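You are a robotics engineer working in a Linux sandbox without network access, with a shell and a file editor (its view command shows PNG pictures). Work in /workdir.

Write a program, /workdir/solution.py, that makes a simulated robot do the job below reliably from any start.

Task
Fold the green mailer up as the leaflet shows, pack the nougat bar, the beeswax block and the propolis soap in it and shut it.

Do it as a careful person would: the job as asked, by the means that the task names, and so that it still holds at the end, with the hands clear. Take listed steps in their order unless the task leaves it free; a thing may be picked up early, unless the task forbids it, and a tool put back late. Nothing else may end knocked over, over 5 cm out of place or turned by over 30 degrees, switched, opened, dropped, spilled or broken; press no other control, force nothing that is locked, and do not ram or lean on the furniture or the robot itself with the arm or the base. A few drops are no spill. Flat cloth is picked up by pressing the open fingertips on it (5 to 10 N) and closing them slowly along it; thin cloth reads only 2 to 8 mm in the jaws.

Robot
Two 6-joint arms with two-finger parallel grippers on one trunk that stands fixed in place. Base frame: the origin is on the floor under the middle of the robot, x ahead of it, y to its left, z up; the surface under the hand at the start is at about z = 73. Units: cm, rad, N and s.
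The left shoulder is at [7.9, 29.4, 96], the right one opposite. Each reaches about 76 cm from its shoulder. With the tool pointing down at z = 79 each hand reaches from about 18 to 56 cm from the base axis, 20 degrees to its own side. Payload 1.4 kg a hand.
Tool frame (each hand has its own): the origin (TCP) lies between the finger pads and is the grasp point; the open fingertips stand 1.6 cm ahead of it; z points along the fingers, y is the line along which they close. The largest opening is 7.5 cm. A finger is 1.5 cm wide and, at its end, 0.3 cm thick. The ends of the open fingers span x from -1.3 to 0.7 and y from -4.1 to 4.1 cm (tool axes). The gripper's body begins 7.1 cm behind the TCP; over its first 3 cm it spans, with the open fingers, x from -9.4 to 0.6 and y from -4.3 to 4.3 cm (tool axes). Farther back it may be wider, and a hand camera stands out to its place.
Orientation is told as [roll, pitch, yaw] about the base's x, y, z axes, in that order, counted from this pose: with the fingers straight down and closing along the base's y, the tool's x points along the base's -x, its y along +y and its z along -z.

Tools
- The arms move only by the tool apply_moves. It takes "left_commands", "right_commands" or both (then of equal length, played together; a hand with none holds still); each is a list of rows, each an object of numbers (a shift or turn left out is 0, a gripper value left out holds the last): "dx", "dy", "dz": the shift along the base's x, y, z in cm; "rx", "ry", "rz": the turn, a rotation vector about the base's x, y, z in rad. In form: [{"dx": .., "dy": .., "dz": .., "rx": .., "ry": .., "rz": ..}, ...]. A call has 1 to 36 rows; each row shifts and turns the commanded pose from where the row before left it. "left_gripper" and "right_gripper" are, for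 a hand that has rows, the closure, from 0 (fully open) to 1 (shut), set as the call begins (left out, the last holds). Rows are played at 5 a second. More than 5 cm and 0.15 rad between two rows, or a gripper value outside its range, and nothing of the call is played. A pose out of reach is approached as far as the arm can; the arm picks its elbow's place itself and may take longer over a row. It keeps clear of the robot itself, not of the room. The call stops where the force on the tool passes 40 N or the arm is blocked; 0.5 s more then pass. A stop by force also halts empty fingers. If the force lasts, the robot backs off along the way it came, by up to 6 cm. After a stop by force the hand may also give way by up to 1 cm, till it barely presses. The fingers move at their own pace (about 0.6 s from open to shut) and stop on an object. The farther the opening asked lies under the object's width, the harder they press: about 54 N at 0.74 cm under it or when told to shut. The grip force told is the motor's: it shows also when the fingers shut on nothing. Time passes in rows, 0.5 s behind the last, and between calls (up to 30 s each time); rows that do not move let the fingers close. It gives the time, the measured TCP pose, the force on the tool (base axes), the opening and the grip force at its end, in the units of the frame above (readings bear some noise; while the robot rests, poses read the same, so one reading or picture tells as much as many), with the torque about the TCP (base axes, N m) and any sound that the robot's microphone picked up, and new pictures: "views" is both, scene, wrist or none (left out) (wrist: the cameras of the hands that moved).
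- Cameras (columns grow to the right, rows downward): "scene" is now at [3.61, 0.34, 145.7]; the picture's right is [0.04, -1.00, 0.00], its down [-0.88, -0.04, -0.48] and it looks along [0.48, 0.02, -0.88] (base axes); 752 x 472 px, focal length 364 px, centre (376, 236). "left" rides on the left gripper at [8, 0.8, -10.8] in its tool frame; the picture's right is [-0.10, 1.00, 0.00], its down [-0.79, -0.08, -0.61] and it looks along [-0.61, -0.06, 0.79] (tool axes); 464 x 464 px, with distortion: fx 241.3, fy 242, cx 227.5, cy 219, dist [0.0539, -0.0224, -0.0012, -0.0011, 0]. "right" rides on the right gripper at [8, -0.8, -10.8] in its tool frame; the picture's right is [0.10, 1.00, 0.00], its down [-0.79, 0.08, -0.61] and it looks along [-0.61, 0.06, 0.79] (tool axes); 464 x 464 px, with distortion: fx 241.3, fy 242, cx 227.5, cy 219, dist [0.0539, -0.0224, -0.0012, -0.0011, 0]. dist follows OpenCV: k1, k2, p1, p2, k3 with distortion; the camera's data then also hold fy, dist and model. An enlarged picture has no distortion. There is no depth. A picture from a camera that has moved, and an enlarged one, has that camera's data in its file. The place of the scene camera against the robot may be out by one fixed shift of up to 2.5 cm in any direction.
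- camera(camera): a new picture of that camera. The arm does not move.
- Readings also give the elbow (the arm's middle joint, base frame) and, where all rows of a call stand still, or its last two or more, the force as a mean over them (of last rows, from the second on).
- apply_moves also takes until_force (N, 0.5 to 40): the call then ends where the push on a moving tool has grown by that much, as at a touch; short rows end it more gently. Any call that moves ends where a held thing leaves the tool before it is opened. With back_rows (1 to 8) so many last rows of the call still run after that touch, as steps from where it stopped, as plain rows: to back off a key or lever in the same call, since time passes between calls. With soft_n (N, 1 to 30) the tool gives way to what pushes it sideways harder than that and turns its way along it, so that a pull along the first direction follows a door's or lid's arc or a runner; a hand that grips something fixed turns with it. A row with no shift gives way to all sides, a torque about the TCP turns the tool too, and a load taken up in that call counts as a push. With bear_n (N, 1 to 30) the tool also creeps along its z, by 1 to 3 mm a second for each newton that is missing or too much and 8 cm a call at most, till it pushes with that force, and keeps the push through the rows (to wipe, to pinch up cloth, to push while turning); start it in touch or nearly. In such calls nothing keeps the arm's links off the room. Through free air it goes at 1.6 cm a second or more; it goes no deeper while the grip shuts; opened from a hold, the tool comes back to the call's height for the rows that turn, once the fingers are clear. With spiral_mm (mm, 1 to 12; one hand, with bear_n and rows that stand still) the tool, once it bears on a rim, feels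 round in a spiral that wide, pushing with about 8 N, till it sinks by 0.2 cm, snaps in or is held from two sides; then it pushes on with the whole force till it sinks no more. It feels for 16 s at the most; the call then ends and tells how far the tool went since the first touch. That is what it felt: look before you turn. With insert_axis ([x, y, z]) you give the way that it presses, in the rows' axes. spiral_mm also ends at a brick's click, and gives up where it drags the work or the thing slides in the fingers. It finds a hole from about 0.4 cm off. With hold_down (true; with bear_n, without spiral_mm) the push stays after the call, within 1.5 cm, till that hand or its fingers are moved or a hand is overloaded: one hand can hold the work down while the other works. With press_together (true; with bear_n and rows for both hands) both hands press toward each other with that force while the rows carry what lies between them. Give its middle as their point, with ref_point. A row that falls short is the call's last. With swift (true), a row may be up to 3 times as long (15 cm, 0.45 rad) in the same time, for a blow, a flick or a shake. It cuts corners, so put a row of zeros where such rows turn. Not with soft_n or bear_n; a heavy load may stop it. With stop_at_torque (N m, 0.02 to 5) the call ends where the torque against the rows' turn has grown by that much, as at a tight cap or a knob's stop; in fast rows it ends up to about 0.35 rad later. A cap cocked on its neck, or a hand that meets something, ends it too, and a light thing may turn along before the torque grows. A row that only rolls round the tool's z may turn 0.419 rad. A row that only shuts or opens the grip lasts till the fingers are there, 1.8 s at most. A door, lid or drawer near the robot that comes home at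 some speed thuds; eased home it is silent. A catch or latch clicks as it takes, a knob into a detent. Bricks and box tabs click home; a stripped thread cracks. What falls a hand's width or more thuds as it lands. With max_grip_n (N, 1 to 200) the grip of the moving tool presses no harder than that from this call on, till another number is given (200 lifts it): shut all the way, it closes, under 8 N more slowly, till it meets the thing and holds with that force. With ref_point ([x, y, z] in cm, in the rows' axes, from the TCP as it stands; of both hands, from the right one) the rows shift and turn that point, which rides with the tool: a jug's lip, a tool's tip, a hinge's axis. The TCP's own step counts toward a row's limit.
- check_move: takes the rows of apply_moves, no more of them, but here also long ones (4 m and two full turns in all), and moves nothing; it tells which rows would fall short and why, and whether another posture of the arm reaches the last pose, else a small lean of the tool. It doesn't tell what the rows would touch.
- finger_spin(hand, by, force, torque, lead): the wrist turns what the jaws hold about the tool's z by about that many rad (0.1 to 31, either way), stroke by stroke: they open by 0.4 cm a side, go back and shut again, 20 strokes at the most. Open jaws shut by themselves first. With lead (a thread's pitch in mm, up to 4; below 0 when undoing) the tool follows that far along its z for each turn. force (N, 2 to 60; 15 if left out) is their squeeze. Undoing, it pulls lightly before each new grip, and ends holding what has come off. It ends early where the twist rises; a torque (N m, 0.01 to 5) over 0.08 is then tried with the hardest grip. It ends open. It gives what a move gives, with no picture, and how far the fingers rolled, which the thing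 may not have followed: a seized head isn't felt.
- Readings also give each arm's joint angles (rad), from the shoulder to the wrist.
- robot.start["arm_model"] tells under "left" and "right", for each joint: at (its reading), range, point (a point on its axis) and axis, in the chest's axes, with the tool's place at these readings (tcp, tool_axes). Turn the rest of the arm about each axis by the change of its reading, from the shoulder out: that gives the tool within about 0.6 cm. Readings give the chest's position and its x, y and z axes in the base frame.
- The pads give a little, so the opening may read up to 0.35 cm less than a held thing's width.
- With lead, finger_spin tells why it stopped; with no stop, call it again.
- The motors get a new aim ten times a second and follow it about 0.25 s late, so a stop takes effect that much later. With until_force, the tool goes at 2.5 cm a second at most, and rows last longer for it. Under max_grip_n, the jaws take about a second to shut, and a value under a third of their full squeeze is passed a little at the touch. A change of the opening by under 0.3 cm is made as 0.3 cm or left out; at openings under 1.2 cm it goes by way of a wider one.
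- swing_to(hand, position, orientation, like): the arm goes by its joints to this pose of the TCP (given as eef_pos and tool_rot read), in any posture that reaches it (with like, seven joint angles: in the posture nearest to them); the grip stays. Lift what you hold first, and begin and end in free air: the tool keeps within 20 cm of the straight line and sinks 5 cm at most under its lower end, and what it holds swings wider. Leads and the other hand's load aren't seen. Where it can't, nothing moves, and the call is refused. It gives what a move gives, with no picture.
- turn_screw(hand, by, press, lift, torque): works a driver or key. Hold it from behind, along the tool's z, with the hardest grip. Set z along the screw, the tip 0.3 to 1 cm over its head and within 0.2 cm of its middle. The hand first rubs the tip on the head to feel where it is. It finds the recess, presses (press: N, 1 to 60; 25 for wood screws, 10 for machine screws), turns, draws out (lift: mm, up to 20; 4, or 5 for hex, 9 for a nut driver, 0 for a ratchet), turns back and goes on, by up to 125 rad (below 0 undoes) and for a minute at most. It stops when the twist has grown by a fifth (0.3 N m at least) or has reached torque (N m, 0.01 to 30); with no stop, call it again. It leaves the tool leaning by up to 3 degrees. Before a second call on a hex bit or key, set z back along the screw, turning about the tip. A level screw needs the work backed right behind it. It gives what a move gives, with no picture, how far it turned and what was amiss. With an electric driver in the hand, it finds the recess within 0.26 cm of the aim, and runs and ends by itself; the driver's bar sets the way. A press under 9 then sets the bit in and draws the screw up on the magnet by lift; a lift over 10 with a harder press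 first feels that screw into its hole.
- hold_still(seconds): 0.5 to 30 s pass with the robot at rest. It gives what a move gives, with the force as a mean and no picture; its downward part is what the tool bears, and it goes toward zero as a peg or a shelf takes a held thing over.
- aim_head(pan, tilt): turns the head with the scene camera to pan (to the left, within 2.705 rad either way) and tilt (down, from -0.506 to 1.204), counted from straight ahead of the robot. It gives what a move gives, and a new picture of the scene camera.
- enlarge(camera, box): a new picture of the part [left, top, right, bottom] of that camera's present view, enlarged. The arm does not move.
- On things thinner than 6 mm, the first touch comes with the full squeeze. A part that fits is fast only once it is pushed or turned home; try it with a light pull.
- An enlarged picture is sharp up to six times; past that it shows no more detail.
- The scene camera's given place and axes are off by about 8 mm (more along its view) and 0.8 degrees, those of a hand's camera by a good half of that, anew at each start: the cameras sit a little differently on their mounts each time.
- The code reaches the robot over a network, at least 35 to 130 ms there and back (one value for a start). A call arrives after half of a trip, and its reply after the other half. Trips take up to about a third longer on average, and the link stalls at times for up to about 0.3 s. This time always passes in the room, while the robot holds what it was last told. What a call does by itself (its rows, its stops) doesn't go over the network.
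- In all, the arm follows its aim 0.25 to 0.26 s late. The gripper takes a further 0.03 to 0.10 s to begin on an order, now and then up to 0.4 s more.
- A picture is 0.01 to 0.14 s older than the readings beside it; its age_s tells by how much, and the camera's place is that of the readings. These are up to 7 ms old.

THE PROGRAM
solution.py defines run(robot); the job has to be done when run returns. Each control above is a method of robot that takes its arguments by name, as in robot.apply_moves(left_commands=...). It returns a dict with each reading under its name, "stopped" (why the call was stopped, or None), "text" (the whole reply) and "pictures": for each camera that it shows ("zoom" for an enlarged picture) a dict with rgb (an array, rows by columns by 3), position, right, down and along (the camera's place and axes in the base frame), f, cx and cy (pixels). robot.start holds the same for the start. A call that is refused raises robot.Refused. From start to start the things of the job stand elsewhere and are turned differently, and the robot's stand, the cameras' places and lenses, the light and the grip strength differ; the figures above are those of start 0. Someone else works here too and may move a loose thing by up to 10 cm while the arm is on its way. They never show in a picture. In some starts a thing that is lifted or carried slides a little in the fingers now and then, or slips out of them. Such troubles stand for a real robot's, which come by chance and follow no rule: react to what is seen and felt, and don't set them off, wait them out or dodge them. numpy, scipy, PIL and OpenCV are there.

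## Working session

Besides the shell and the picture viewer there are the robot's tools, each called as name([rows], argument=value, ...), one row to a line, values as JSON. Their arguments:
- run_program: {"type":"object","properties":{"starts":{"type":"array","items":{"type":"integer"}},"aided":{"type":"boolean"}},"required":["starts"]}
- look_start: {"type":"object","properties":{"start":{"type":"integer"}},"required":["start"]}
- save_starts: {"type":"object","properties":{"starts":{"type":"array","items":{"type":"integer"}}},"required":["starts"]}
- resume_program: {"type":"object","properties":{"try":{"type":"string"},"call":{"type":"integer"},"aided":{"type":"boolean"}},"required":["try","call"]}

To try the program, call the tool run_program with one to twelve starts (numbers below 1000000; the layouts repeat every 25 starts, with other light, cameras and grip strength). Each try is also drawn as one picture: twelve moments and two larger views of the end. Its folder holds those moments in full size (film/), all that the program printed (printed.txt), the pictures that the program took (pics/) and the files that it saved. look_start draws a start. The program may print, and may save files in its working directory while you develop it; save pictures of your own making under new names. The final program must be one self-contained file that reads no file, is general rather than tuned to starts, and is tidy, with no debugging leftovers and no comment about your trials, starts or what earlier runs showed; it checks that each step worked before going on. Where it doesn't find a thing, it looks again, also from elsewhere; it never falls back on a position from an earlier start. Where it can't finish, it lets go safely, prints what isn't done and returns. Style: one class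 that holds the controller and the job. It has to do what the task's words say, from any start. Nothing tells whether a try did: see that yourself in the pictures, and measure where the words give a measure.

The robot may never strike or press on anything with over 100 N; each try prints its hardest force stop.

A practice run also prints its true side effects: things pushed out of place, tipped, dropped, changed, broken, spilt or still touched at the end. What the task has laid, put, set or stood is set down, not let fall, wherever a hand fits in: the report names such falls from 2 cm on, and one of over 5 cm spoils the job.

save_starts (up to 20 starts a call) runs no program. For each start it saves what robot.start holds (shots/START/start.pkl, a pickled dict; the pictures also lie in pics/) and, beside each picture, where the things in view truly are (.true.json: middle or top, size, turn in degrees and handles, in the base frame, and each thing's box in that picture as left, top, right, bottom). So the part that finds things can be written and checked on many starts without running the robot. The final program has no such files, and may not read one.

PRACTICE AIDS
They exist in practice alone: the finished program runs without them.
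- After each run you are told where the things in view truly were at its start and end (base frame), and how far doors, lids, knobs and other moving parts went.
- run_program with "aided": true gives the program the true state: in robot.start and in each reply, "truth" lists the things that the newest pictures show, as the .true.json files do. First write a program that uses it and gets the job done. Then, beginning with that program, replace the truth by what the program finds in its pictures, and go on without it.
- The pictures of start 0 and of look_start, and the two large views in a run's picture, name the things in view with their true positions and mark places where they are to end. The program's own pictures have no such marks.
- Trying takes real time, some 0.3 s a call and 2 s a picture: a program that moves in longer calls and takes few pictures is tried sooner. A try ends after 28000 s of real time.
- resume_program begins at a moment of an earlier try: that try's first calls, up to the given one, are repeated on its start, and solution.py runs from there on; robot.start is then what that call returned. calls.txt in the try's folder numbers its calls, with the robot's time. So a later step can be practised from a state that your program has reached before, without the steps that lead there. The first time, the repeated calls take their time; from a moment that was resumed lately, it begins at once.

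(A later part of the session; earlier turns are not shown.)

resume_program(try="135_start102", call=230, aided=true)

```text
start 102: the program ran to its end; ended at 469 s after 110 calls; force stops 0; side effects: none; picture: runs/136_start102/film.png
truly, at the start (base frame, cm): green mailer middle [43.4, -0.5, 73.1], turned -132.0 degrees; nougat bar middle [49.7, 27.1, 73.8], turned -130.0 degrees; green mailer inside top [43.7, -0.8, 73.3], turned -132.0 degrees; beeswax block middle [37.2, 15.2, 73.8], turned -52.0 degrees; propolis soap middle [36.7, -27.3, 73.9], turned -41.0 degrees; green mailer front wall middle [38.2, 4.1, 73.1], turned to 0.0 degrees (shut 90.0, open 0.0); green mailer right inner wall middle [32.7, -12.6, 73.1], turned to 0.0 degrees (shut 90.0, open 0.0); green mailer right wall top middle [34.4, -10.6, 73.1], turned to -0.0 degrees (shut 90.0, open 0.0); green mailer left front ear middle [44.9, 11.5, 73.1], turned to -0.0 degrees (shut 90.0, open 0.0); green mailer right outer wall middle [36.3, -8.6, 73.1], turned to -0.0 degrees (shut 90.0, open 0.0); green mailer right front ear middle [31.7, -3.4, 73.1], turned to -0.0 degrees (shut 90.0, open 0.0); green mailer right back ear middle [41.9, -12.6, 73.1], turned to 0.0 degrees (shut 90.0, open 0.0); green mailer left outer wall middle [50.6, 7.5, 73.1], turned to -0.0 degrees (shut 90.0, open 0.0); green mailer right lid wing middle [47.9, -16.5, 73.1], turned to 0.0 degrees (shut 90.0, open 0.0); green mailer left wall top middle [52.4, 9.5, 73.1], turned to -0.0 degrees (shut 90.0, open 0.0); green mailer left inner wall middle [54.2, 11.5, 73.1], turned to 0.0 degrees (shut 90.0, open 0.0)
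truly, at the end (base frame, cm): green mailer middle [41.8, 0.0, 73.1], turned -87.0 degrees; nougat bar middle [41.0, 36.5, 73.8], turned 164.0 degrees; green mailer inside top [42.2, 0.0, 73.3], turned -87.0 degrees; beeswax block middle [41.1, 48.4, 73.8], turned -15.0 degrees; propolis soap middle [40.5, -36.7, 73.9], turned 15.0 degrees; green mailer left lid wing middle [47.3, 9.2, 82.3], turned to -0.6 degrees (shut 90.0, open 0.0); green mailer left wall top middle [41.3, 8.0, 77.9], turned to 94.2 degrees (shut 90.0, open 0.0); green mailer right wall top middle [42.2, -8.0, 77.9], turned to 93.7 degrees (shut 90.0, open 0.0); green mailer right lid wing middle [48.3, -8.5, 82.3], turned to -1.1 degrees (shut 90.0, open 0.0); green mailer left outer wall middle [41.3, 8.4, 75.6], turned to 89.4 degrees (shut 90.0, open 0.0); green mailer left front ear middle [38.6, 7.9, 75.4], turned to 89.3 degrees (shut 90.0, open 0.0); green mailer right outer wall middle [42.3, -8.3, 75.6], turned to 89.4 degrees (shut 90.0, open 0.0); green mailer left inner wall middle [41.3, 7.6, 75.6], turned to 84.9 degrees (shut 90.0, open 0.0); green mailer left back ear middle [44.0, 8.2, 75.4], turned to 89.3 degrees (shut 90.0, open 0.0); green mailer right inner wall middle [42.2, -7.6, 75.6], turned to 85.5 degrees (shut 90.0, open 0.0); green mailer lid middle [47.7, 0.4, 82.3], turned to -15.7 degrees (shut 90.0, open 0.0)
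truly, parts that move: green mailer front wall turns from 90 (shut) to 0 (open) degrees: 0 at the start, 0 to 140.4 on the way, 89.2 at the end; green mailer right inner wall turns from 90 (shut) to 0 (open) degrees: 0 at the start, 0 to 109.7 on the way, 85.5 at the end; green mailer right wall top turns from 90 (shut) to 0 (open) degrees: -0 at the start, -0 to 94.4 on the way, 93.7 at the end; green mailer left front ear turns from 90 (shut) to 0 (open) degrees: -0 at the start, -10.5 to 151.9 on the way, 89.3 at the end; green mailer right outer wall turns from 90 (shut) to 0 (open) degrees: -0 at the start, -0 to 92.7 on the way, 89.4 at the end; green mailer right front ear turns from 90 (shut) to 0 (open) degrees: -0 at the start, -10.5 to 136.7 on the way, 89.3 at the end; green mailer right back ear turns from 90 (shut) to 0 (open) degrees: 0 at the start, -4.6 to 137.3 on the way, 89.2 at the end; green mailer left outer wall turns from 90 (shut) to 0 (open) degrees: -0 at the start, -0 to 90.6 on the way, 89.4 at the end
```

```bash
cd /workdir && cut -c1-150 runs/136*/log.txt | sed -n '7,40p'
```

```text
  WALLS 274 righted F=90.0 B=89.8 Rt=70.5 t 1
  280 push_tab_home:1422 r[8.3,-0.4,1.4] e[0.2,-0.3,-0.3] F[0,-3,7] w0.8 Rt=71 Lt=1
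  heard click push_tab_home:1423
  282 push_tab_home:1423 r[8.9,-0.1,1.8] e[0.7,0.0,0.1] F[4,-4,16] w1.5 Rt=93 Lt=1
  284 push_tab_home:1425 r[8.4,0.0,1.9] e[0.2,0.1,0.1] F[1,1,10] w1.4 Rt=92 Lt=1
  286 push_tab_home:1426 r[7.6,0.3,1.8] e[-0.0,0.3,0.1] F[-3,3,-2] w3.5 Rt=90 Lt=1
  WALLS 287 pushed F=89.8 B=89.3 Rt=89.6 t 0
 L293 look_at_sides:1471 [41.1,-0.0,-86.9] 0.99 d[-0.4,0.1,1.1] F=90 B=90 L=-17 Lbe(73/82) Lo=30/31
 L297 lock_side:1438 [41.1,0.3,-87.2] 1.00 d[-0.4,0.1,0.8]
  WALLS 309 rolled F=89.7 B=89.2 Rt=89.9 t 0
  316 push_tab_home:1422 l[7.9,-0.5,1.4] e[0.0,-0.4,-0.3] F[0,3,18] w0.8 Rt=88 Lt=72
  heard click push_tab_home:1423
  318 push_tab_home:1423 l[8.5,-0.5,1.4] e[0.6,-0.4,-0.3] F[2,0,17] w1.6 Rt=88 Lt=95
  320 push_tab_home:1425 l[8.3,-0.4,1.5] e[0.4,-0.3,-0.2] F[7,-1,13] w1.5 Rt=88 Lt=94
  322 push_tab_home:1426 l[7.5,-0.2,1.6] e[-0.1,-0.3,-0.1] F[-3,2,-2] w3.4 Rt=88 Lt=92
  WALLS 323 pushed F=89.2 B=88.9 Rt=88.4 t 0
 L329 look_at_sides:1471 [41.2,0.2,-86.9] 0.99 d[-0.5,0.2,1.1] F=90 B=89 L=-15/-15
  331 seat_sides:1482 r[9.9,-0.3,10.2] e[-0.1,0.2,0.2] F[1,3,0] w0.0 l[10.1,-0.8,9.9] e[0.1,-0.3,-0.1] F[0,-4,2] w0.0 Rt=88 Lt=92
  333 seat_sides:1483 r[6.9,0.1,6.5] e[0.1,0.6,0.3] F[4,-1,2] w0.0 l[6.7,-0.4,6.3] e[-0.1,0.1,0.1] F[4,2,3] w0.0 Rt=88 Lt=92
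  335 seat_sides:1484 r[7.4,0.1,4.6] e[0.6,0.6,-0.3] F[5,1,22] w0.0 l[7.2,-0.8,4.4] e[0.4,-0.3,-0.4] F[4,-1,20] w0.0 Rt=94 Lt=94
  338 seat_sides:1486 r[24.7,-5.1,12.1] e[-0.2,0.4,0.1] F[0,2,-2] w0.0 l[24.8,-3.2,11.8] e[-0.2,-0.3,-0.2] F[1,4,0] w0.0 Rt=94 Lt=94
 L339 seat_sides:1487 [41.3,0.1,-86.0] 0.99 d[-0.5,0.1,1.0]
== pack_goods call 339 t 467.9
END 339 467.9 4
Lfe=89 Lbe=89 Lo=89 Lt=94 Li=85 Lw=-1 Rfe=89 Ro=89 Rt=94 Ri=86 Rw=-1
```

```bash
cd /workdir && wc -l src/*.py && cat src/a_head.py src/b_motion.py
```

```text
   182 src/a_head.py
   191 src/b_motion.py
   479 src/c_vision.py
   173 src/d_goods.py
   471 src/e_fold.py
   307 src/f_shut.py
    21 src/x_collect.py
   124 src/x_dev.py
     4 src/y_run.py
  1952 total
"""Fold a one-piece mailer, pack three goods in it and shut it.

Lengths are in cm, forces in N and angles in degrees (joint angles and rotation
vectors in rad). Hand poses are given in a work frame that stands on the table
under the middle of the mailer's floor: u to the robot's right, v away from the
robot, z up. They are written for the right hand and mirrored for the left one.
"""
import re
from collections import namedtuple
from itertools import groupby, islice, permutations, product

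import cv2
import numpy as np
from scipy.ndimage import map_coordinates
from scipy.optimize import least_squares

RAD = np.pi / 180
UP = np.array([0.0, 0.0, 1.0])
TABLE = 73.0

RIGHT, LEFT = 1, -1
SIDES = (RIGHT, LEFT)
HAND = {RIGHT: "right", LEFT: "left"}
JOINTS = [0, 1, 3, 4, 5, 6]
JOINT_STIFFNESS = np.array([25000, 35000, 35000, 1600, 1280, 1280.0])  # N cm / rad
FULL_OPENING = 7.5
FULL_GRIP = 200
GENTLE_GRIP = 4
FINGERTIP = 1.8
ROW = ("dx", "dy", "dz", "rx", "ry", "rz")

# The blank, laid flat: u along the front wall, v toward the lid.
CARD = 0.28
HALF_DEPTH = 4.65
WALL_HEIGHT = 4.94
LID_LENGTH = 8.97
WING_HINGE = 7.21
PLACE = ("x", "y", "yaw")
FOLD_LINE = -3.2  # v at which the hands work on the sideways blank
LID_PLACE = 39.3  # x of the box at which the hands reach its open lid best
HELD_WALL = 75  # the front wall's angle while a hand holds it

# Spots on small panels: under a fingertip these slide and turn more easily than large ones.
DRAG_SPOTS = [(side * u, v, 0) for side in SIDES
              for u, v in ((9.8, -6.8), (9.8, 6.8), (11, 0), (16, 0), (9.1, 14.8), (4.8, 20.4))]

# Waypoints from which the hand cameras look at the flat blank.
STATIONS = [(13, -4, 13, 10, -10, -90), (13, -2, 5, 55, 0, -90), (12, 0, 7, 40, 0, 0), (11, -2, 9, 15, 0, 0),
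            (12, 0, 11, 10, 0, -130), (13, 2, 6, 0, -25, -90), (12, -2, 5, 12, 0, -90), (12, 0, 5, 30, 0, -90),
            (12, 2, 7, 22, -25, 0), (14, 0, 9, 62, 0, -90), (14, 2, 9, 0, -40, -90)]

# Size, colour as log(G/R) and log(B/G), and least log brightness, all over those of the wood.
GOODS = {
    "nougat bar": ((9.5, 2.7, 1.7), (0.26, 0.33), -0.25),
    "beeswax block": ((5.6, 3.4, 1.7), (0.05, -0.64), -1.1),
    "propolis soap": ((5.4, 3.6, 1.8), (-0.20, -0.21), -1.1),
}
CARD_COLOUR = 0.69

Pose = namedtuple("Pose", "place axes wrench", defaults=[np.zeros(6)])
Frame = namedtuple("Frame", "origin axes")
Panel = namedtuple("Panel", "name parent hinge outward outline")
Good = namedtuple("Good", "x y yaw size")
Fit = namedtuple("Fit", "good area share")
Grasp = namedtuple("Grasp", "side turn pitch roll width")
View = namedtuple("View", "place axes lens colour green")


def sin(angle):
    return np.sin(angle * RAD)


def cos(angle):
    return np.cos(angle * RAD)


def wrap(angle, period=360):
    return (angle + period / 2) % period - period / 2


def unit(vectors):
    return vectors / (np.linalg.norm(vectors, axis=-1, keepdims=True) + 1e-12)


def rotation(vector):
    return cv2.Rodrigues(np.asarray(vector, float))[0]


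def rotation_vector(matrix):
    return cv2.Rodrigues(np.ascontiguousarray(matrix))[0].ravel()


def squared_up(axes):
    left, _, right = np.linalg.svd(np.array(axes, float).T)
    return left @ right


def table_frame(x, y, yaw):
    return Frame(np.array([x, y, TABLE]), rotation(UP * yaw * RAD))


def shifted(pose, by):
    return pose._replace(place=pose.place + by)


def swung(pose, centre, axis, angle):
    """The pose turned about a line."""
    turn = rotation(axis * angle * RAD)
    return pose._replace(place=centre + turn @ (pose.place - centre), axes=turn @ pose.axes)


def blank_panels():
    """The panels of the blank, each after the one that it hangs on."""
    def whole(half):
        return half + [(-u, v) for u, v in half[::-1]]

    notch = [(0.3, -8.38), (0.8, -8.68), (1.1, -9.45)]
    panels = [
        ("floor", None, (0, 0), (0, 1), whole([(8.32, -4.65), (8.32, 4.65)])),
        ("front", "floor", (0, -4.65), (0, -1), whole(notch + [(8, -9.45), (8, -4.65)])),
        ("back", "floor", (0, 4.65), (0, 1), whole([(8, 4.65), (8, 9.45)])),
        ("lid", "back", (0, 9.45), (0, 1), whole([(7.21, 9.45), (7.21, 18.42)])),
        ("flap", "lid", (0, 18.42), (0, 1),
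         whole([(6.8, 18.42), (6.8, 20.4), (6.55, 21.4), (6, 22.1), (5.3, 22.5), (4.5, 22.65)])),
    ]
    ear = [(8, 4.9), (11.95, 4.9), (12.3, 5.25), (12.3, 7.7), (9.8, 9.2), (8, 9.3)]
    wing = [(7.21, 9.65), (7.8, 9.72), (8.4, 10.05), (9.2, 10.7), (10.2, 11.95),
            (11.16, 13.65), (11.16, 16.6), (7.21, 17.98)]
    for side, hand in HAND.items():
        for name, parent, hinge, outline in (
            ("front ear", "front", 8, [(u, -v) for u, v in ear[::-1]]),
            ("back ear", "back", 8, ear),
            ("outer", "floor", 8.32, [(8.32, -4.7), (13.12, -4.8), (13.12, 4.8), (8.32, 4.7)]),
            ("top", f"{hand} outer", 13.12, [(13.12, -4.4), (13.82, -4.4), (13.82, 4.4), (13.12, 4.4)]),
            ("inner", f"{hand} top", 13.82, [(13.82, -4.4), (18.45, -4.1), (18.45, 4.1), (13.82, 4.4)]),
            ("wing", "lid", 7.21, wing),
        ):
            outline = [(side * u, v) for u, v in outline[::side]]
            panels.append((f"{hand} {name}", parent, (side * hinge, 0), (side, 0), outline))
    return [Panel(name, parent, np.array([*hinge, 0.0]), np.array([*outward, 0.0]),
                  np.array([(u, v, 0.0) for u, v in outline]))
            for name, parent, hinge, outward, outline in panels]


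class Failure(Exception):
    """A step did not work."""


class MailerJob:
    def __init__(self, robot):
        self.robot = robot
        self.reading = robot.start
        self.arms = {side: robot.start["arm_model"][HAND[side]] for side in SIDES}
        self.tool_axes = {side: squared_up(self.arms[side]["tool_axes"]) for side in SIDES}
        self.chest = np.array(robot.start["chest position"], float)
        # Per arm: joint offsets, base shift, camera shift and camera turn.
        self.arm_error = {side: np.zeros(15) for side in SIDES}
        self.scene_error = np.zeros(6)
        self.overview = self.scene_given = None
        self.backdrop = np.zeros((1, 1), np.uint8)
        self.sightings = []
        self.touches = []
        # Per hand: the pose from which the robot counts its rows, and the pose that is truly meant.
        self.sent = {side: self.read_pose(side) for side in SIDES}
        self.aim = {side: self.true_pose(side) for side in SIDES}
        self.opening = dict.fromkeys(SIDES, FULL_OPENING)
        # The nearest x at which there is known to be table, and the x of the work place.
        self.table_edge, self.home = 0.0, 40.0
        self.frame = table_frame(self.home, 0, -90)
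        self.panels = blank_panels()
        self.sample_blank()
        # The mailer as last seen: its place and the angle of every crease.
        self.box = dict.fromkeys(["x", "y", "yaw"] + [panel.name for panel in self.panels[1:]], 0.0)
        # The hand that the front wall faces while the mailer lies sideways, else 0.
        self.front_side = 0
        self.locked = set()
        self.goods = {}
        self.packed = {}
        self.held = None
        self.heard = []
        self.todo = ["fold the mailer"] + [f"pack the {name}" for name in GOODS] + ["shut the mailer"]

    # ------------------------------------------------------------------ arms

    def read(self, side, name):
        return self.reading[f"{HAND[side]}_{name}"]

    def joints(self, side):
        return np.array(self.read(side, "joint angles"), float)[JOINTS]

    def forward(self, side, joints):
        """The tool's place and axes and the Jacobian at these joint angles."""
        arm = self.arms[side]
        turn, shift, points, axes = np.eye(3), self.chest, [], []
        for angle, j in zip(joints, JOINTS):
            points.append(turn @ arm["point"][j] + shift)
            axes.append(unit(turn @ arm["axis"][j]))
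            step = rotation(axes[-1] * (angle - arm["at"][j]))
            turn, shift = step @ turn, step @ (shift - points[-1]) + points[-1]
        place = turn @ arm["tcp"] + shift
        return place, turn @ self.tool_axes[side], np.hstack([np.cross(axes, place - points), axes]).T

    def inverse(self, side, pose, joints):
        """The joint readings at which the tool truly has this pose, and by how much they miss it."""
        offsets, shift = self.arm_error[side][:6], self.arm_error[side][6:9]
        weight = np.array([1, 1, 1, 15, 15, 15.0])
        joints = joints + offsets
        for _ in range(40):
            place, axes, jacobian = self.forward(side, joints)
            miss = np.r_[pose.place - shift - place, rotation_vector(pose.axes @ axes.T)] * weight
            if np.abs(miss).max() < 0.01:
                break
            scaled = jacobian * weight[:, None]
            joints = joints + np.clip(np.linalg.solve(scaled.T @ scaled + np.eye(6), scaled.T @ miss), -0.3, 0.3)
        return joints - offsets, np.abs(miss).max()

    def posture(self, side, pose):
        """Joint angles for a pose, found from the middle of the ranges, and their room to the limits."""
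        joints, miss = self.inverse(side, pose, np.array([0, 0.3, 1.3, 0.9, 1.57, 0]))
        limits = np.array(self.arms[side]["range"])[JOINTS]
        room = np.minimum(joints - limits[:, 0], limits[:, 1] - joints).min() / RAD
        return joints, room if miss < 0.05 else -90

    def room(self, side, poses):
        return min(self.posture(side, pose)[1] for pose in poses)

    def read_pose(self, side):
        roll, pitch, yaw = self.read(side, "tool_rot")
        axes = rotation([0, 0, yaw]) @ rotation([0, pitch, 0]) @ rotation([roll, 0, 0])
        return Pose(np.array(self.read(side, "eef_pos"), float), axes @ np.diag([-1.0, 1, -1]))

    def true_pose(self, side):
        error, joints = self.arm_error[side], self.joints(side)
        place, axes, _ = self.forward(side, joints + error[:6])
        return Pose(place + error[6:9] + self.read_pose(side).place - self.forward(side, joints)[0], axes)

    def point(self, u, v, z, frame=None):
        origin, axes = frame or self.frame
        return origin + axes @ [u, v, z]

    def at(self, side, u, v, z, out=0, away=0, cam=-90, finger=0, push=(0, 0, 0), frame=None):
        """The pose with the fingertips at (u, v, z), pushing with a force.

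        The hand leans `out` along u and `away` along v, and its camera points to the
        azimuth `cam`. With open jaws, `finger` is the offset of the finger that is meant.
        """
        frame = frame or self.frame
        along = -unit(np.array([side * np.tan(out * RAD), np.tan(away * RAD), 1]))
        across = np.array([side * cos(cam), sin(cam), 0])
        across = unit(across - along * (across @ along))
        axes = frame.axes @ np.array([across, np.cross(along, across), along]).T
        lever = axes @ [0.15, side * finger, FINGERTIP]
        force = frame.axes @ (np.array(push, float) * [side, 1, 1])
        return Pose(self.point(side * u, v, z, frame) - lever, axes, np.r_[force, np.cross(lever, force)])

    def tip(self, side):
        """Where the fingertips are, as (u, v, z)."""
        place, axes, _ = self.true_pose(side)
        return self.frame.axes.T @ (place + axes @ [0.15, 0, FINGERTIP] - self.frame.origin) * [side, 1, 1]

    def plan(self, paths, step, rows):
        """Rows of shifts and turns along the paths. The soft joints are led by as much as the push needs."""
        sent, joints = dict(self.sent), {side: self.joints(side) for side in paths}
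        plans = {side: [] for side in paths}
        for k in range(max(map(len, paths.values()))):
            legs = {}
            for side, path in paths.items():
                pose = path[min(k, len(path) - 1)]
                joints[side] = self.inverse(side, pose, joints[side])[0]
                lead = pose.wrench @ self.forward(side, joints[side])[2] / JOINT_STIFFNESS
                place, axes, _ = self.forward(side, joints[side] + lead)
                legs[side] = np.r_[place - sent[side].place, rotation_vector(axes @ sent[side].axes.T)]
                sent[side] = Pose(place, axes)
            needed = max(max(np.linalg.norm(leg[:3]) / step, np.linalg.norm(leg[3:]) / 0.13) for leg in legs.values())
            count = max(rows, int(np.ceil(needed - 0.02)))
            for side, leg in legs.items():
                plans[side] += [leg / count] * count
        return plans

    @staticmethod
    def commands(plans):
        return {f"{HAND[side]}_commands": [dict(zip(ROW, map(float, row))) for row in plan]
                for side, plan in plans.items()}

    def play(self, plans, **options):
        """Play the rows and keep track of the commanded poses. False if they were cut short."""
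        for first in range(0, max(map(len, plans.values())), 36):
            part = {side: plan[first:first + 36] for side, plan in plans.items()}
            self.reading = self.robot.apply_moves(**self.commands(part), **options)
            self.heard.append(str(self.reading.get("heard")))
            short = dict(re.findall(r"(left|right) hand out of reach[^:]*: row (\d+)", self.reading["text"]))
            played = min(map(int, short.values()), default=36)
            for side in SIDES:
                for row in part.get(side, [])[:played]:
                    self.sent[side] = Pose(self.sent[side].place + row[:3], rotation(row[3:]) @ self.sent[side].axes)
                if self.reading["stopped"] or HAND[side] in short:
                    self.sent[side] = self.read_pose(side)
            if self.reading["stopped"] or short:
                return False
        return True

    def move(self, paths, jaws=None, grip=None, step=3.0, rows=1, carrying=False, **options):
        """Take the hands through their poses, together. `jaws` are openings, set at the outset."""
        paths = {side: path if isinstance(path, list) else [path] for side, path in paths.items()}
        if grip is not None:
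            options["max_grip_n"] = grip
        if jaws is not None:
            for side, opening in (jaws if isinstance(jaws, dict) else dict.fromkeys(paths, jaws)).items():
                if grip is not None or abs(opening - self.opening[side]) > 0.3:
                    self.opening[side] = opening
                    options[f"{HAND[side]}_gripper"] = float(np.clip(1 - opening / FULL_OPENING, 0, 1))
        ends, rest = {side: path[-1] for side, path in paths.items()}, paths
        for _ in range(3):
            if self.play(self.plan(rest, step, rows), **options):
                break
            stopped = self.reading["stopped"]
            if stopped and (carrying or "held thing" not in stopped):
                self.aim.update({side: self.true_pose(side) for side in paths})
                raise Failure(f"a move was stopped ({stopped})")
            # A stop also takes the push off a hand that stood still.
            rest = {side: [self.aim[side]] for side in SIDES if stopped} | {
                side: self.way_ahead(side, path) for side, path in rest.items()}
            options, rows = {}, 2
        else:
            if max(self.gap(side, pose) for side, pose in ends.items()) > 3:
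                self.aim.update({side: self.true_pose(side) for side in paths})
                raise Failure("a hand did not get where it should")
        self.aim.update(ends)

    def way_ahead(self, side, path):
        """What is left of a path after the waypoint that is nearest to the hand."""
        nearest = int(np.argmin([self.gap(side, pose) for pose in path]))
        return path[min(nearest + 1, len(path) - 1):]

    def gap(self, side, pose):
        place, axes, _ = self.true_pose(side)
        return np.linalg.norm(place - pose.place) + 10 * np.linalg.norm(rotation_vector(axes @ pose.axes.T))

    def go(self, side, *waypoints, **options):
        """Move one hand through waypoints that are given as for `at`."""
        self.move({side: [self.at(side, *waypoint) for waypoint in waypoints]}, **options)

    def set_jaws(self, side, opening, grip=FULL_GRIP, rows=3):
        self.move({side: self.aim[side]}, jaws=opening, grip=grip, rows=rows)

    def swing_path(self, side, goal):
        """A straight way to the goal on which the hand turns as its joints allow."""
        start, end = self.joints(side), self.posture(side, goal)[0]
        path = []
        for share in (0.25, 0.5, 0.75):
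            axes = self.forward(side, start + (end - start) * share + self.arm_error[side][:6])[1]
            path.append(Pose(self.aim[side].place + (goal.place - self.aim[side].place) * share, axes))
        return path + [goal]

    def swing(self, goals, **options):
        self.move({side: self.swing_path(side, goal) for side, goal in goals.items()}, step=4, **options)

    def reachable(self, paths):
        """Whether the robot can follow the paths without meeting a limit or itself."""
        plans = {side: [np.sum(list(same), axis=0) for _, same in groupby(plan, key=id)]
                 for side, plan in self.plan(paths, 1e3, 1).items()}
        return "short by" not in self.robot.check_move(**self.commands(plans))["text"]

    def stand_aside(self):
        """Both hands far out, where the head camera sees the whole table."""
        frame = table_frame(31, 0, -90)
        self.swing({side: self.at(side, 41, 0, 17, 5, frame=frame) for side in SIDES}, jaws=0, grip=FULL_GRIP)

    def ready(self, *sides, **options):
        """The hands beside the mailer, out of the camera's way."""
        frame = table_frame(37, 0, -90)
        self.swing({side: self.at(side, 25, 0, 12, 20, -5, -70, frame=frame) for side in sides}, **options)
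```

```bash
cd /workdir && cat src/e_fold.py
```

```text
    # ------------------------------------------------- moving the flat blank

    def box_place(self):
        return np.array([self.box[key] for key in PLACE])

    def sideways_place(self):
        """The place at which the front wall faces one hand and the lid the other."""
        return np.array([self.home, 0, self.box["yaw"] - wrap(self.box["yaw"], 180)])

    def drag_poses(self, side, track, away, cam):
        """A fingertip's way down onto the blank and along a track, led by the friction."""
        frames = [table_frame(x, y, -90) for x, y, _ in track]
        poses = [self.at(side, 0, 0, z, 20, away, cam, frame=frames[0]) for z in (5, 1.2)]
        for frame, heading in zip(frames, [np.zeros(3), *np.diff(track, axis=0)]):
            pull = frame.axes.T @ heading * [side, 1, 0] / max(np.linalg.norm(heading), 0.2)
            poses.append(self.at(side, 0, 0, 0.1, 20, away, cam, push=7 * (0.65 * pull - UP), frame=frame))
        return poses

    def drag_paths(self, start, end):
        """Paths on which two fingertips slide the blank from one place to the other, or None."""
        frames = [table_frame(*(start + (end - start) * share)) for share in np.linspace(0, 1, 9)]
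        tracks = [np.array([self.point(*spot, frame) for frame in frames]) for spot in DRAG_SPOTS]
        pairs = [pair for pair in permutations(tracks, 2) if (pair[1] - pair[0])[:, 1].min() > 12.5]

        def cost(pair):
            strain = sum(np.hypot(track[:, 0] - 40, (track[:, 1] + 12 * side) / 2).max() ** 2
                         for side, track in zip(SIDES, pair))
            return np.sqrt(strain) + 3000 / np.linalg.norm(pair[1][0] - pair[0][0]) ** 2

        for pair in sorted(pairs, key=cost)[:8]:
            paths = {}
            for side, track in zip(SIDES, pair):
                trailing = np.clip(1.5 * (track[-1, 0] - track[0, 0]) - 8, -18, 5)
                for away in (trailing, trailing - 10, trailing - 20):
                    poses = self.drag_poses(side, track, away, -45 if track[:, 0].min() < 33 else -80)
                    if self.room(side, [poses[0], poses[2], poses[-1]]) > 4:
                        paths[side] = poses
                        break
            if len(paths) == 2 and self.reachable(
                    {side: [*self.swing_path(side, poses[0]), *poses[2::2], shifted(poses[-1], [-1, 0, 1])]
                     for side, poses in paths.items()}):
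                return paths
        return None

    def drag_blank(self):
        """One stroke toward the sideways place."""
        start = self.box_place()
        way = self.sideways_place() - start
        way[2] /= max(1, np.ceil(abs(way[2]) / 48))
        paths = self.drag_paths(start, start + way) or self.drag_paths(start, start + way / 2)
        if paths is None:
            raise Failure("the blank is out of reach")
        self.swing({side: poses[0] for side, poses in paths.items()}, jaws=0, grip=FULL_GRIP)
        self.check_place(1.5)
        self.move({side: poses[1] for side, poses in paths.items()})
        self.move({side: poses[2] for side, poses in paths.items()}, step=0.6)
        self.touches += [(side, self.joints(side)) for side in SIDES]
        self.move({side: poses[3:] for side, poses in paths.items()}, step=1.2)
        for _ in range(2):
            lags = {side: np.clip(poses[-1].place - self.true_pose(side).place, -1, 1) for side, poses in paths.items()}
            self.move({side: shifted(self.aim[side], lag * [1, 1, 0]) for side, lag in lags.items()}, step=0.8)
        self.lift_off(*SIDES)
        self.ready(*SIDES)
        self.look_for_blank()

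    def look_for_blank(self):
        self.find_mailer()
        self.look()

    def lies_sideways(self, slack=1.0):
        return (np.abs(self.sideways_place() - self.box_place()) < slack * np.array([1.8, 2, 6])).all()

    def lay_sideways(self, slack=1.0):
        self.repeat(self.drag_blank, lambda: self.lies_sideways(slack), self.look_for_blank, tries=8)
        self.front_side = RIGHT if abs(wrap(self.box["yaw"])) < 90 else LEFT
        self.update_frame()

    # ---------------------------------------------------- front and back wall

    def press_down(self, side, u, out, push):
        """Hold the card down with the closed fingertips."""
        self.go(side, (u, FOLD_LINE, 3.5, out), (u, FOLD_LINE, 1.2, out), jaws=0)
        self.go(side, (u, FOLD_LINE, 0.1, out, 0, -90, 0, (0, 0, -3)), step=0.7)
        self.go(side, (u, FOLD_LINE, 0.1, out, 0, -90, 0, push), step=1)

    def lift_off(self, *sides):
        """Take the load off the fingertips, then raise them."""
        rest = {side: self.true_pose(side) for side in sides}
        self.move({side: [shifted(pose, UP * z) for z in (0.3, 3.5)] for side, pose in rest.items()}, step=1.2)

    @staticmethod
    def behind_wall(angle, radius, out, stiffness=0):
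        """The waypoint of a fingertip that folds the wall on its side of the sideways blank."""
        force, bearing = stiffness * (0.47 * angle + 5) * RAD / radius, min(angle, 140)
        return (HALF_DEPTH + radius * cos(angle) + 0.15 * sin(angle), FOLD_LINE,
                0.08 + radius * sin(angle) - 0.15 * cos(angle), out, 0, -90, 0,
                (-force * sin(bearing), 0, force * cos(bearing)))

    def lift_front_edge(self, depth):
        """Push a finger pad against the front edge and raise it, so that the back crease keeps a bend."""
        side = self.front_side

        def pad(u, v, z, force=0.0, angle=0):
            return u, FOLD_LINE + v, z, 8.5, 0, -90, -1.5, (-force * cos(angle), 0, -force * sin(angle))

        def lifted(angle, force=7.5, radius=14.05):
            return pad(radius * cos(angle) - HALF_DEPTH, 0, radius * sin(angle), force, angle * 0.6)

        self.go(side, pad(10.3, 1, 3), pad(10.3, 1, 1.4), jaws=3)
        self.go(side, pad(10.3, 1, -depth), pad(9.4, -0.6, -depth, 2.5), pad(9.4, 0.4, -depth, 5),
                pad(9.4, 0, -depth, 7.5), step=0.6)
        self.go(side, pad(9.4, 0, 0.7, 7.5), rows=8)
        self.go(side, lifted(10), step=0.6)
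        self.go(side, lifted(20), lifted(32), lifted(44), step=1.2)
        u, _, z = self.tip(side)
        if np.hypot(u + 1.5 + HALF_DEPTH, z) < 13:
            self.go(side, pad(11, 0, 8))
            return False
        self.go(side, lifted(30), lifted(20, 5), lifted(18, 0, 16.5), step=1.5)
        return True

    def fold_front_wall(self):
        self.lay_sideways(slack=2)
        hand, holder = self.front_side, -self.front_side
        self.swing({holder: self.at(holder, 8, FOLD_LINE, 7, 20)}, jaws=0, grip=FULL_GRIP)
        self.press_down(holder, 7, 20, (-3, 0, -18))
        self.check_place(1.5)
        self.swing({hand: self.at(hand, 11, FOLD_LINE, 6, 8)})
        if not any(self.lift_front_edge(depth) for depth in (0.2, 0.4, 0.05)):
            raise Failure("the front edge does not come up")
        self.go(hand, (11, FOLD_LINE, 2, 55), (7.3, FOLD_LINE, 1, 55), jaws=0)
        self.lift_off(holder)
        self.press_down(holder, 0, 25, (-5, 0, -20))
        for angles in ((45, 70, 90), (110, 128), (142,), (152,)):
            self.go(hand, *(self.behind_wall(angle, 3.6, np.interp(angle, (45, 110), (55, 40)), 12)
                            for angle in angles), step=1)
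        self.go(hand, *(self.behind_wall(angle, radius, 40)
                        for angle, radius in ((130, 3.6), (100, 3.6), (70, 4), (55, 6), (60, 9))), step=1.5)
        self.ready(hand)
        self.look({"front": (0, 90), "back": (0, 30)}, front=70, back=14)
        self.lift_off(holder)
        self.go(holder, (12, FOLD_LINE, 9, 35), (25, FOLD_LINE, 9, 45))

    def fold_back_wall(self):
        hand, holder = -self.front_side, self.front_side
        if not self.lies_sideways(slack=2):
            self.carry_box(holder, (5.25, -1, 1.8, 18, 0, -90), self.sideways_place())
            self.ready(holder)
            self.look()
        self.swing({hand: self.at(hand, 26, FOLD_LINE, 9, 55), holder: self.at(holder, 6, FOLD_LINE, 10, 25)},
                   jaws=0, grip=FULL_GRIP)
        self.go(holder, (2, FOLD_LINE, 7, 25))
        self.press_down(holder, 0, 25, (-3, 0, -14))
        self.check_place(1.5, {"back": (0, 60)})
        self.go(hand, (25, FOLD_LINE, 2.6, 60), (17.5, FOLD_LINE, 2.4, 60))
        for arc in (((35, 12.5), (55, 12), (60, 8), (68, 4.2)), ((90, 3.7), (110, 3.7), (128, 3.7)),
                    ((142, 3.7),), ((152, 3.7),)):
            self.go(hand, *(self.behind_wall(angle, radius, np.interp(angle, (70, 110), (60, 48)), 16)
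                            for angle, radius in arc), step=1.5)
        self.go(hand, *(self.behind_wall(angle, radius, 50)
                        for angle, radius in ((130, 3.7), (100, 3.7), (70, 4), (45, 5), (25, 9))), step=1.5)
        self.go(hand, (20, FOLD_LINE, 6, 40), (28, FOLD_LINE, 12, 20))
        self.lift_off(holder)
        self.go(holder, (3, FOLD_LINE, 9, 25), (16, FOLD_LINE, 12, 20))
        self.look({"back": (0, 90), "lid": (-45, 10), "front": (40, 90)}, back=68, lid=-18)

    def look_at_ends(self):
        self.look({"front": (0, 90), "back": (0, 90), "lid": (-45, 10)})

    def fold_ends(self):
        self.repeat(self.fold_front_wall, lambda: self.box["front"] > 50, self.look_at_ends)
        self.repeat(self.fold_back_wall, lambda: self.box["back"] > 50, self.look_at_ends)

    def carry_box(self, side, grip, goal):
        """Take the box by its front wall at the waypoint `grip` and set it down at the goal."""
        start, (u, v, z, *slant) = self.box_place(), grip
        goal = start + wrap(goal - start)

        def poses(share, lift=0.0):
            x, y, yaw = start + (goal - start) * share
            return self.at(side, u, v, z + lift, *slant, frame=table_frame(x, y, yaw - 90 * self.front_side))

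        def above(pose, z):
            return shifted(pose, z * pose.axes[:, 2] / pose.axes[2, 2])

        self.swing({side: above(poses(0), 8)}, jaws=3, grip=FULL_GRIP)
        self.move({side: [above(poses(0), 5), poses(0)]})
        self.set_jaws(side, 0, 30, rows=4)
        self.move({side: [poses(share, 0.3) for share in np.linspace(0, 1, 9)[1:]] + [poses(1)]}, carrying=True)
        self.set_jaws(side, 2.5)
        self.move({side: above(poses(1), 8)})
        self.box.update(zip(PLACE, goal))

    def turn_box(self):
        """One stroke that turns the front wall toward the robot."""
        side, (_, _, yaw) = self.front_side, self.box_place()
        first_half = abs(wrap(yaw + 90)) > 55
        grip = (5.25, -1, 1.8, 18, 0, -90) if first_half else (5.25, 3, 1.8, 18, 0, 90)
        self.carry_box(side, grip, np.array([self.home, 0, 35 * side * first_half - 90]))
        self.go(side, (12, 0, 12, 18, 0, -20 if first_half else 70))
        self.look()

    def face_front(self):
        self.repeat(self.turn_box, lambda: abs(wrap(self.box["yaw"] + 90)) < 8, self.look, tries=4)
        self.ready(*SIDES)
        self.front_side = 0
        self.look_at_ends()

    def centre_box(self, slack=(1.5, 2.5, 7)):
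        """Bring the box back to the work place if it has strayed."""
        def carry():
            side = RIGHT if self.box["y"] < 0 else LEFT
            self.ready(-side)
            self.carry_box(side, self.on_front_wall(self.box["front"], 2.9), goal)
            self.go(side, (14, -5, 12, 30, 0, 0))
            self.ready(side)
            self.look()

        goal = np.array([self.home, 0, -90])
        self.repeat(carry, lambda: (np.abs(wrap(goal - self.box_place())) < slack).all(), self.look)

    # ---------------------------------------------------- ears and side walls

    @staticmethod
    def on_front_wall(angle, radius=1.6):
        """The waypoint of a hand that holds the front wall from above."""
        return 3.6 + (radius - 1.6) * 0.62, -HALF_DEPTH - radius * cos(angle), 0.08 + radius * sin(angle), 32, angle - 90, 0

    def take_front_wall(self, side):
        angle = self.box["front"]
        self.swing({side: self.at(side, *self.on_front_wall(angle, 11))}, jaws=3, grip=FULL_GRIP)
        self.go(side, self.on_front_wall(angle, 6), self.on_front_wall(angle))
        self.set_jaws(side, 0, rows=4)
        self.go(side, self.on_front_wall(HELD_WALL), rows=2)
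        self.check_place(1.5, front=HELD_WALL)

    def leave_front_wall(self, side, angle=HELD_WALL):
        self.set_jaws(side, 3)
        self.go(side, self.on_front_wall(angle, 10))

    def fold_ear(self, side, end):
        """Sweep the front (-1) or back (+1) ear inward with the closed fingers."""
        wall = self.box["back" if end > 0 else "front"]

        def behind(angle, radius=3.1):
            depth = radius * sin(angle) - 0.35 * cos(angle)
            return (8 + radius * cos(angle) + 0.35 * sin(angle), end * (HALF_DEPTH + 1.8 * cos(wall) - depth * sin(wall)),
                    0.08 + 1.8 * sin(wall) + depth * cos(wall), 50, 0, 0)

        self.swing({side: self.at(side, 16, end * 7, 8, 50, 0, 0)}, jaws=0)
        self.go(side, (14, end * 7, 2, 50, 0, 0), behind(-15))
        self.go(side, *map(behind, (30, 60, 90, 115, 135, 150)), step=1.3)
        self.go(side, behind(120), behind(85, 3.3), behind(55, 4), (14, end * 2, 5, 50, 0, 0), step=1.5)

    def fold_ears(self, side):
        ears = {end: f"{HAND[side]} {name} ear" for end, name in ((-1, "front"), (1, "back"))}
        for _ in range(3):
            unfolded = [end for end, ear in ears.items() if self.box[ear] < 52]
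            if not unfolded:
                return
            for end in unfolded:
                self.fold_ear(side, end)
            self.go(side, (20, 0, 8, 50, 0, -20))
            self.look({"back": (45, 90), **dict.fromkeys(ears.values(), (0, 100))}, **dict.fromkeys(ears.values(), 70))
        if min(self.box[ear] for ear in ears.values()) < 45:
            raise Failure(f"the {HAND[side]} ears do not stay in")

    def raise_side(self, side):
        """Tilt the box by its front wall, get the fingers under the side wall and crease it."""
        v, outer, level = -1.8, f"{HAND[side]} outer", self.at(-side, *self.on_front_wall(HELD_WALL))
        tilted = swung(level, self.point(-side * 8.32, 0, 0), self.frame.axes[:, 1], -side * 8)
        for _ in range(3):
            self.swing({side: self.at(side, 21, v, 7, 60)}, jaws=0)
            self.move({-side: tilted})
            self.go(side, (21, v, 4, 60), (20, v, 1.5, 60), (16, v, 1.5, 60))
            self.move({-side: level, side: self.at(side, 15, v, 3.6, 60)}, rows=3)
            self.go(side, (12, v, 6.4, 60), (8.3, v, 7.5, 50), step=1.5)
            self.go(side, (13, v, 6.4, 60), (18, v, 4.5, 60), (20, v, 6, 55), (23, v, 11, 40))
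            self.look({outer: (0, 90)}, **{outer: 40})
            if self.box[outer] > 20:
                return
        raise Failure(f"the {HAND[side]} side wall does not stay raised")

    def look_at_walls(self):
        ranges = {"front": (45, 95), "back": (45, 95)}
        for hand in HAND.values():
            ranges.update({f"{hand} front ear": (0, 100), f"{hand} back ear": (0, 100), f"{hand} outer": (0, 90)})
        self.look(ranges)

    def fold_ears_and_sides(self):
        def folded(side, with_wall):
            hand = HAND[side]
            return (min(self.box[f"{hand} front ear"], self.box[f"{hand} back ear"]) > 45
                    and (not with_wall or self.box[f"{hand} outer"] > 14))

        def fold(side, with_wall):
            self.centre_box()
            self.take_front_wall(-side)
            self.fold_ears(side)
            if with_wall:
                self.raise_side(side)
            self.leave_front_wall(-side)
            self.ready(*SIDES)
            self.look_at_walls()

        for step in ((RIGHT, False), (LEFT, True), (RIGHT, True)):
            self.repeat(lambda: fold(*step), lambda: folded(*step), self.look_at_walls)

    @staticmethod
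    def side_at(side, outer, top, inner, ears):
        hand = HAND[side]
        return {f"{hand} outer": outer, f"{hand} top": top, f"{hand} inner": inner,
                f"{hand} front ear": ears, f"{hand} back ear": ears}

    def straddle(self, side, outer, inner, away):
        """Put the fingertips at two places (u, z) on either side of the rolling wall."""
        du, dz = np.subtract(inner, outer)
        opening = np.hypot(du, dz)
        self.go(side, (outer[0], 0, outer[1], np.arctan2(dz, -du) / RAD, away, -90, -opening / 2),
                jaws=opening, rows=4)

    def stand_side_up(self, side):
        """Get under the side wall and raise it, which also pushes the ears in."""
        self.swing({side: self.at(side, 21, 0, 10, 45)}, jaws=0, grip=FULL_GRIP)
        self.go(side, (20.5, 0, 1.5, 60), (15.5, 0, 1.4, 60))
        self.go(side, (12.6, 0, 1.4, 60), (11.2, 0, 2.5, 60), (10, 0, 3.6, 60), (9.1, 0, 4.3, 60), step=0.7)
        for outer, inner in (((9.6, 3.4), (8.6, 5.2)), ((10, 3.1), (8.2, 6.5)), ((10.3, 2.8), (7.7, 7.6))):
            self.straddle(side, outer, inner, 0)

    def roll_side(self, side):
        """Roll the inner wall over the ears. Were the outer wall to lean in, the ears would be wedged away."""
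        self.box.update(self.side_at(side, 45, 40, 55, 70))
        for fingers in (((9.3, 2.6), (5.8, 7), 0), ((9, 2.2), (5.4, 5.2), -11), ((8.8, 1.9), (5.5, 3.4), -22),
                        ((8.6, 1.3), (5.2, 1.7), -22)):
            self.straddle(side, *fingers)
        self.cage_side(side)

    def cage_side(self, side):
        self.straddle(side, (8.65, 1.2), (5.8, 1.45), -22)

    def pinch_side(self, side):
        self.go(side, (7.95, 0, 1.7, 0, -22), jaws=0, grip=FULL_GRIP, rows=4)
        if self.read(side, "width") < 0.55:
            raise Failure(f"the {HAND[side]} side wall is not in the jaws")

    def leave_wall(self, side, opening):
        """Open the jaws round a side wall or an ear and draw them off."""
        self.move({side: self.true_pose(side)}, rows=2)
        self.set_jaws(side, opening)
        self.withdraw(side, 7.5 - self.tip(side)[2])

    def right_wall(self, side, end):
        """Take the front (-1) or back (+1) ear and push it down till its wall meets the other, rolled side."""
        def on_ear(wall):
            return (end * (HALF_DEPTH + 1.6 * cos(wall) - 3 * sin(wall)), 0.15 + 1.6 * sin(wall) + 3 * cos(wall),
                    0, end * (84 - wall) - 28)

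        def turned_in(wall, force):
            crease = self.frame.axes @ [0, end * cos(wall), sin(wall)]
            return swung(self.at(side, 8, *on_ear(wall), push=(0, 0, -force)),
                         self.point(side * 8, end * HALF_DEPTH, 0), crease, -side * end * 5)

        v, z, _, lean = grip = on_ear(self.box["back" if end > 0 else "front"])
        self.go(side, (9, v + (7 - z) * np.tan(lean * RAD), 7, 3, lean), (8.7, *grip), jaws=4.6, grip=FULL_GRIP)
        self.go(side, (8.1, *grip), jaws=0, rows=4)
        self.move({side: turned_in(82, 8)}, rows=3)
        self.attempt(lambda: self.move({side: [turned_in(90, 12), turned_in(99, 13)]}, rows=3))
        at_stop = self.true_pose(side)._replace(wrench=turned_in(90, 5).wrench)
        self.move({side: at_stop}, rows=3)
        # There the wall leans in a little and would catch the side's top.
        self.move({side: swung(at_stop, self.point(0, end * HALF_DEPTH, 0.15), self.frame.axes[:, 0], -end * 2.2)}, rows=3)

    def step_back(self, side, opening):
        self.leave_wall(side, opening)
        self.go(side, (14, -3, 10, 20, -20, -50))

    def square_walls(self, side):
        """The free hand sets the back wall upright, then the front wall. A pinch on the ears keeps them so."""
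        helper = -side
        self.look({"front": (55, 95), "back": (50, 95)}, **self.side_at(side, 90, 75, 85, 90))
        self.right_wall(helper, 1)
        self.pinch_side(side)
        self.step_back(helper, 1.6)
        self.look({"front": (55, 95)}, back=91, **self.side_at(side, 90, 65, 115, 90))
        self.right_wall(helper, -1)
        self.step_back(helper, 1.6)

    def push_tab_home(self, side):
        """Tilt the pinching hand inward, so that its inner pad drags the inner wall down. True if the tab clicks."""
        def tilted(tilt, torque, force=17):
            pose = self.at(side, u, v, z, -tilt, -22, push=(0, 0, -force))
            return pose._replace(wrench=pose.wrench - np.r_[0, 0, 0, side * torque * self.frame.axes[:, 1]])

        u, v, z = self.tip(side)
        self.heard.clear()
        self.move({side: tilted(0, 0)}, rows=2)
        self.attempt(lambda: self.move({side: [tilted(4, 140), tilted(8, 230), tilted(12, 260), tilted(15, 280)]}, rows=3))
        # Tilting back under the grip would draw the tab out again.
        self.move({side: tilted(14, 110, 9)}, rows=2)
        self.move({side: [tilted(10, 0, 0), self.at(side, 7.6, 0, 1.7, 0, -22)]}, jaws=3.4, rows=1)
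        return any("click" in sound for sound in self.heard)

    def lock_side(self, side):
        helper, first = -side, not self.locked
        self.centre_box()
        if first:
            self.take_front_wall(helper)
        else:
            self.swing({helper: self.at(helper, 8.5, -3.3, 9, 4, -22)}, jaws=3.6, grip=FULL_GRIP)
            self.go(helper, (7.95, 0, 1.7, 0, -22))
            self.pinch_side(helper)
            self.check_place(1.5)
        self.stand_side_up(side)
        if first:
            self.go(helper, self.on_front_wall(83), rows=3)
        self.roll_side(side)
        if first:
            self.leave_front_wall(helper, 83)
            self.go(helper, (14, -3, 10, 20, -20, -50))
        else:
            self.step_back(helper, 3.6)
        for _ in range(2):
            if first:
                self.square_walls(side)
            else:
                self.pinch_side(side)
            if self.push_tab_home(side):
                break
            self.cage_side(side)
        else:
            raise Failure(f"the {HAND[side]} side wall did not click")
        self.locked.add(side)
        self.step_back(side, 6)
        self.ready(*SIDES)
        self.look_at_sides()

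    def look_at_sides(self):
        """See which side walls stay locked: only these keep the front and the back wall upright."""
        ranges = {"front": (50, 95), "back": (50, 95), "lid": (-45, 20)}
        for side, hand in HAND.items():
            if side in self.locked:
                self.box.update(self.side_at(side, 90, 90, 90, 90), front=90, back=90)
            else:
                ranges[f"{hand} outer"] = (0, 90)
        self.look(ranges)
        if min(self.box["front"], self.box["back"]) < 78:
            self.locked.clear()
        elif self.locked:
            self.box.update(front=90, back=90)

    def seat_sides(self):
        """Press both rolled walls fully down."""
        def both(u, z, force=0):
            return {side: self.at(side, u, -0.5, z, 55, push=(0.2 * force, 0, -force)) for side in SIDES}

        self.swing(both(10, 10), jaws=0, grip=FULL_GRIP)
        self.move(both(6.8, 6.2))
        self.move(both(6.8, 4.9, 16), rows=4)
        self.lift_off(*SIDES)
        self.ready(*SIDES)
        self.look()

    def lock_sides(self):
        def lock_next():
            self.lock_side(LEFT if self.locked else RIGHT)

        self.repeat(lock_next, lambda: len(self.locked) == 2, self.look_at_sides, tries=6)
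        self.attempt(self.seat_sides)
        self.home = LID_PLACE
        self.todo.remove("fold the mailer")
```

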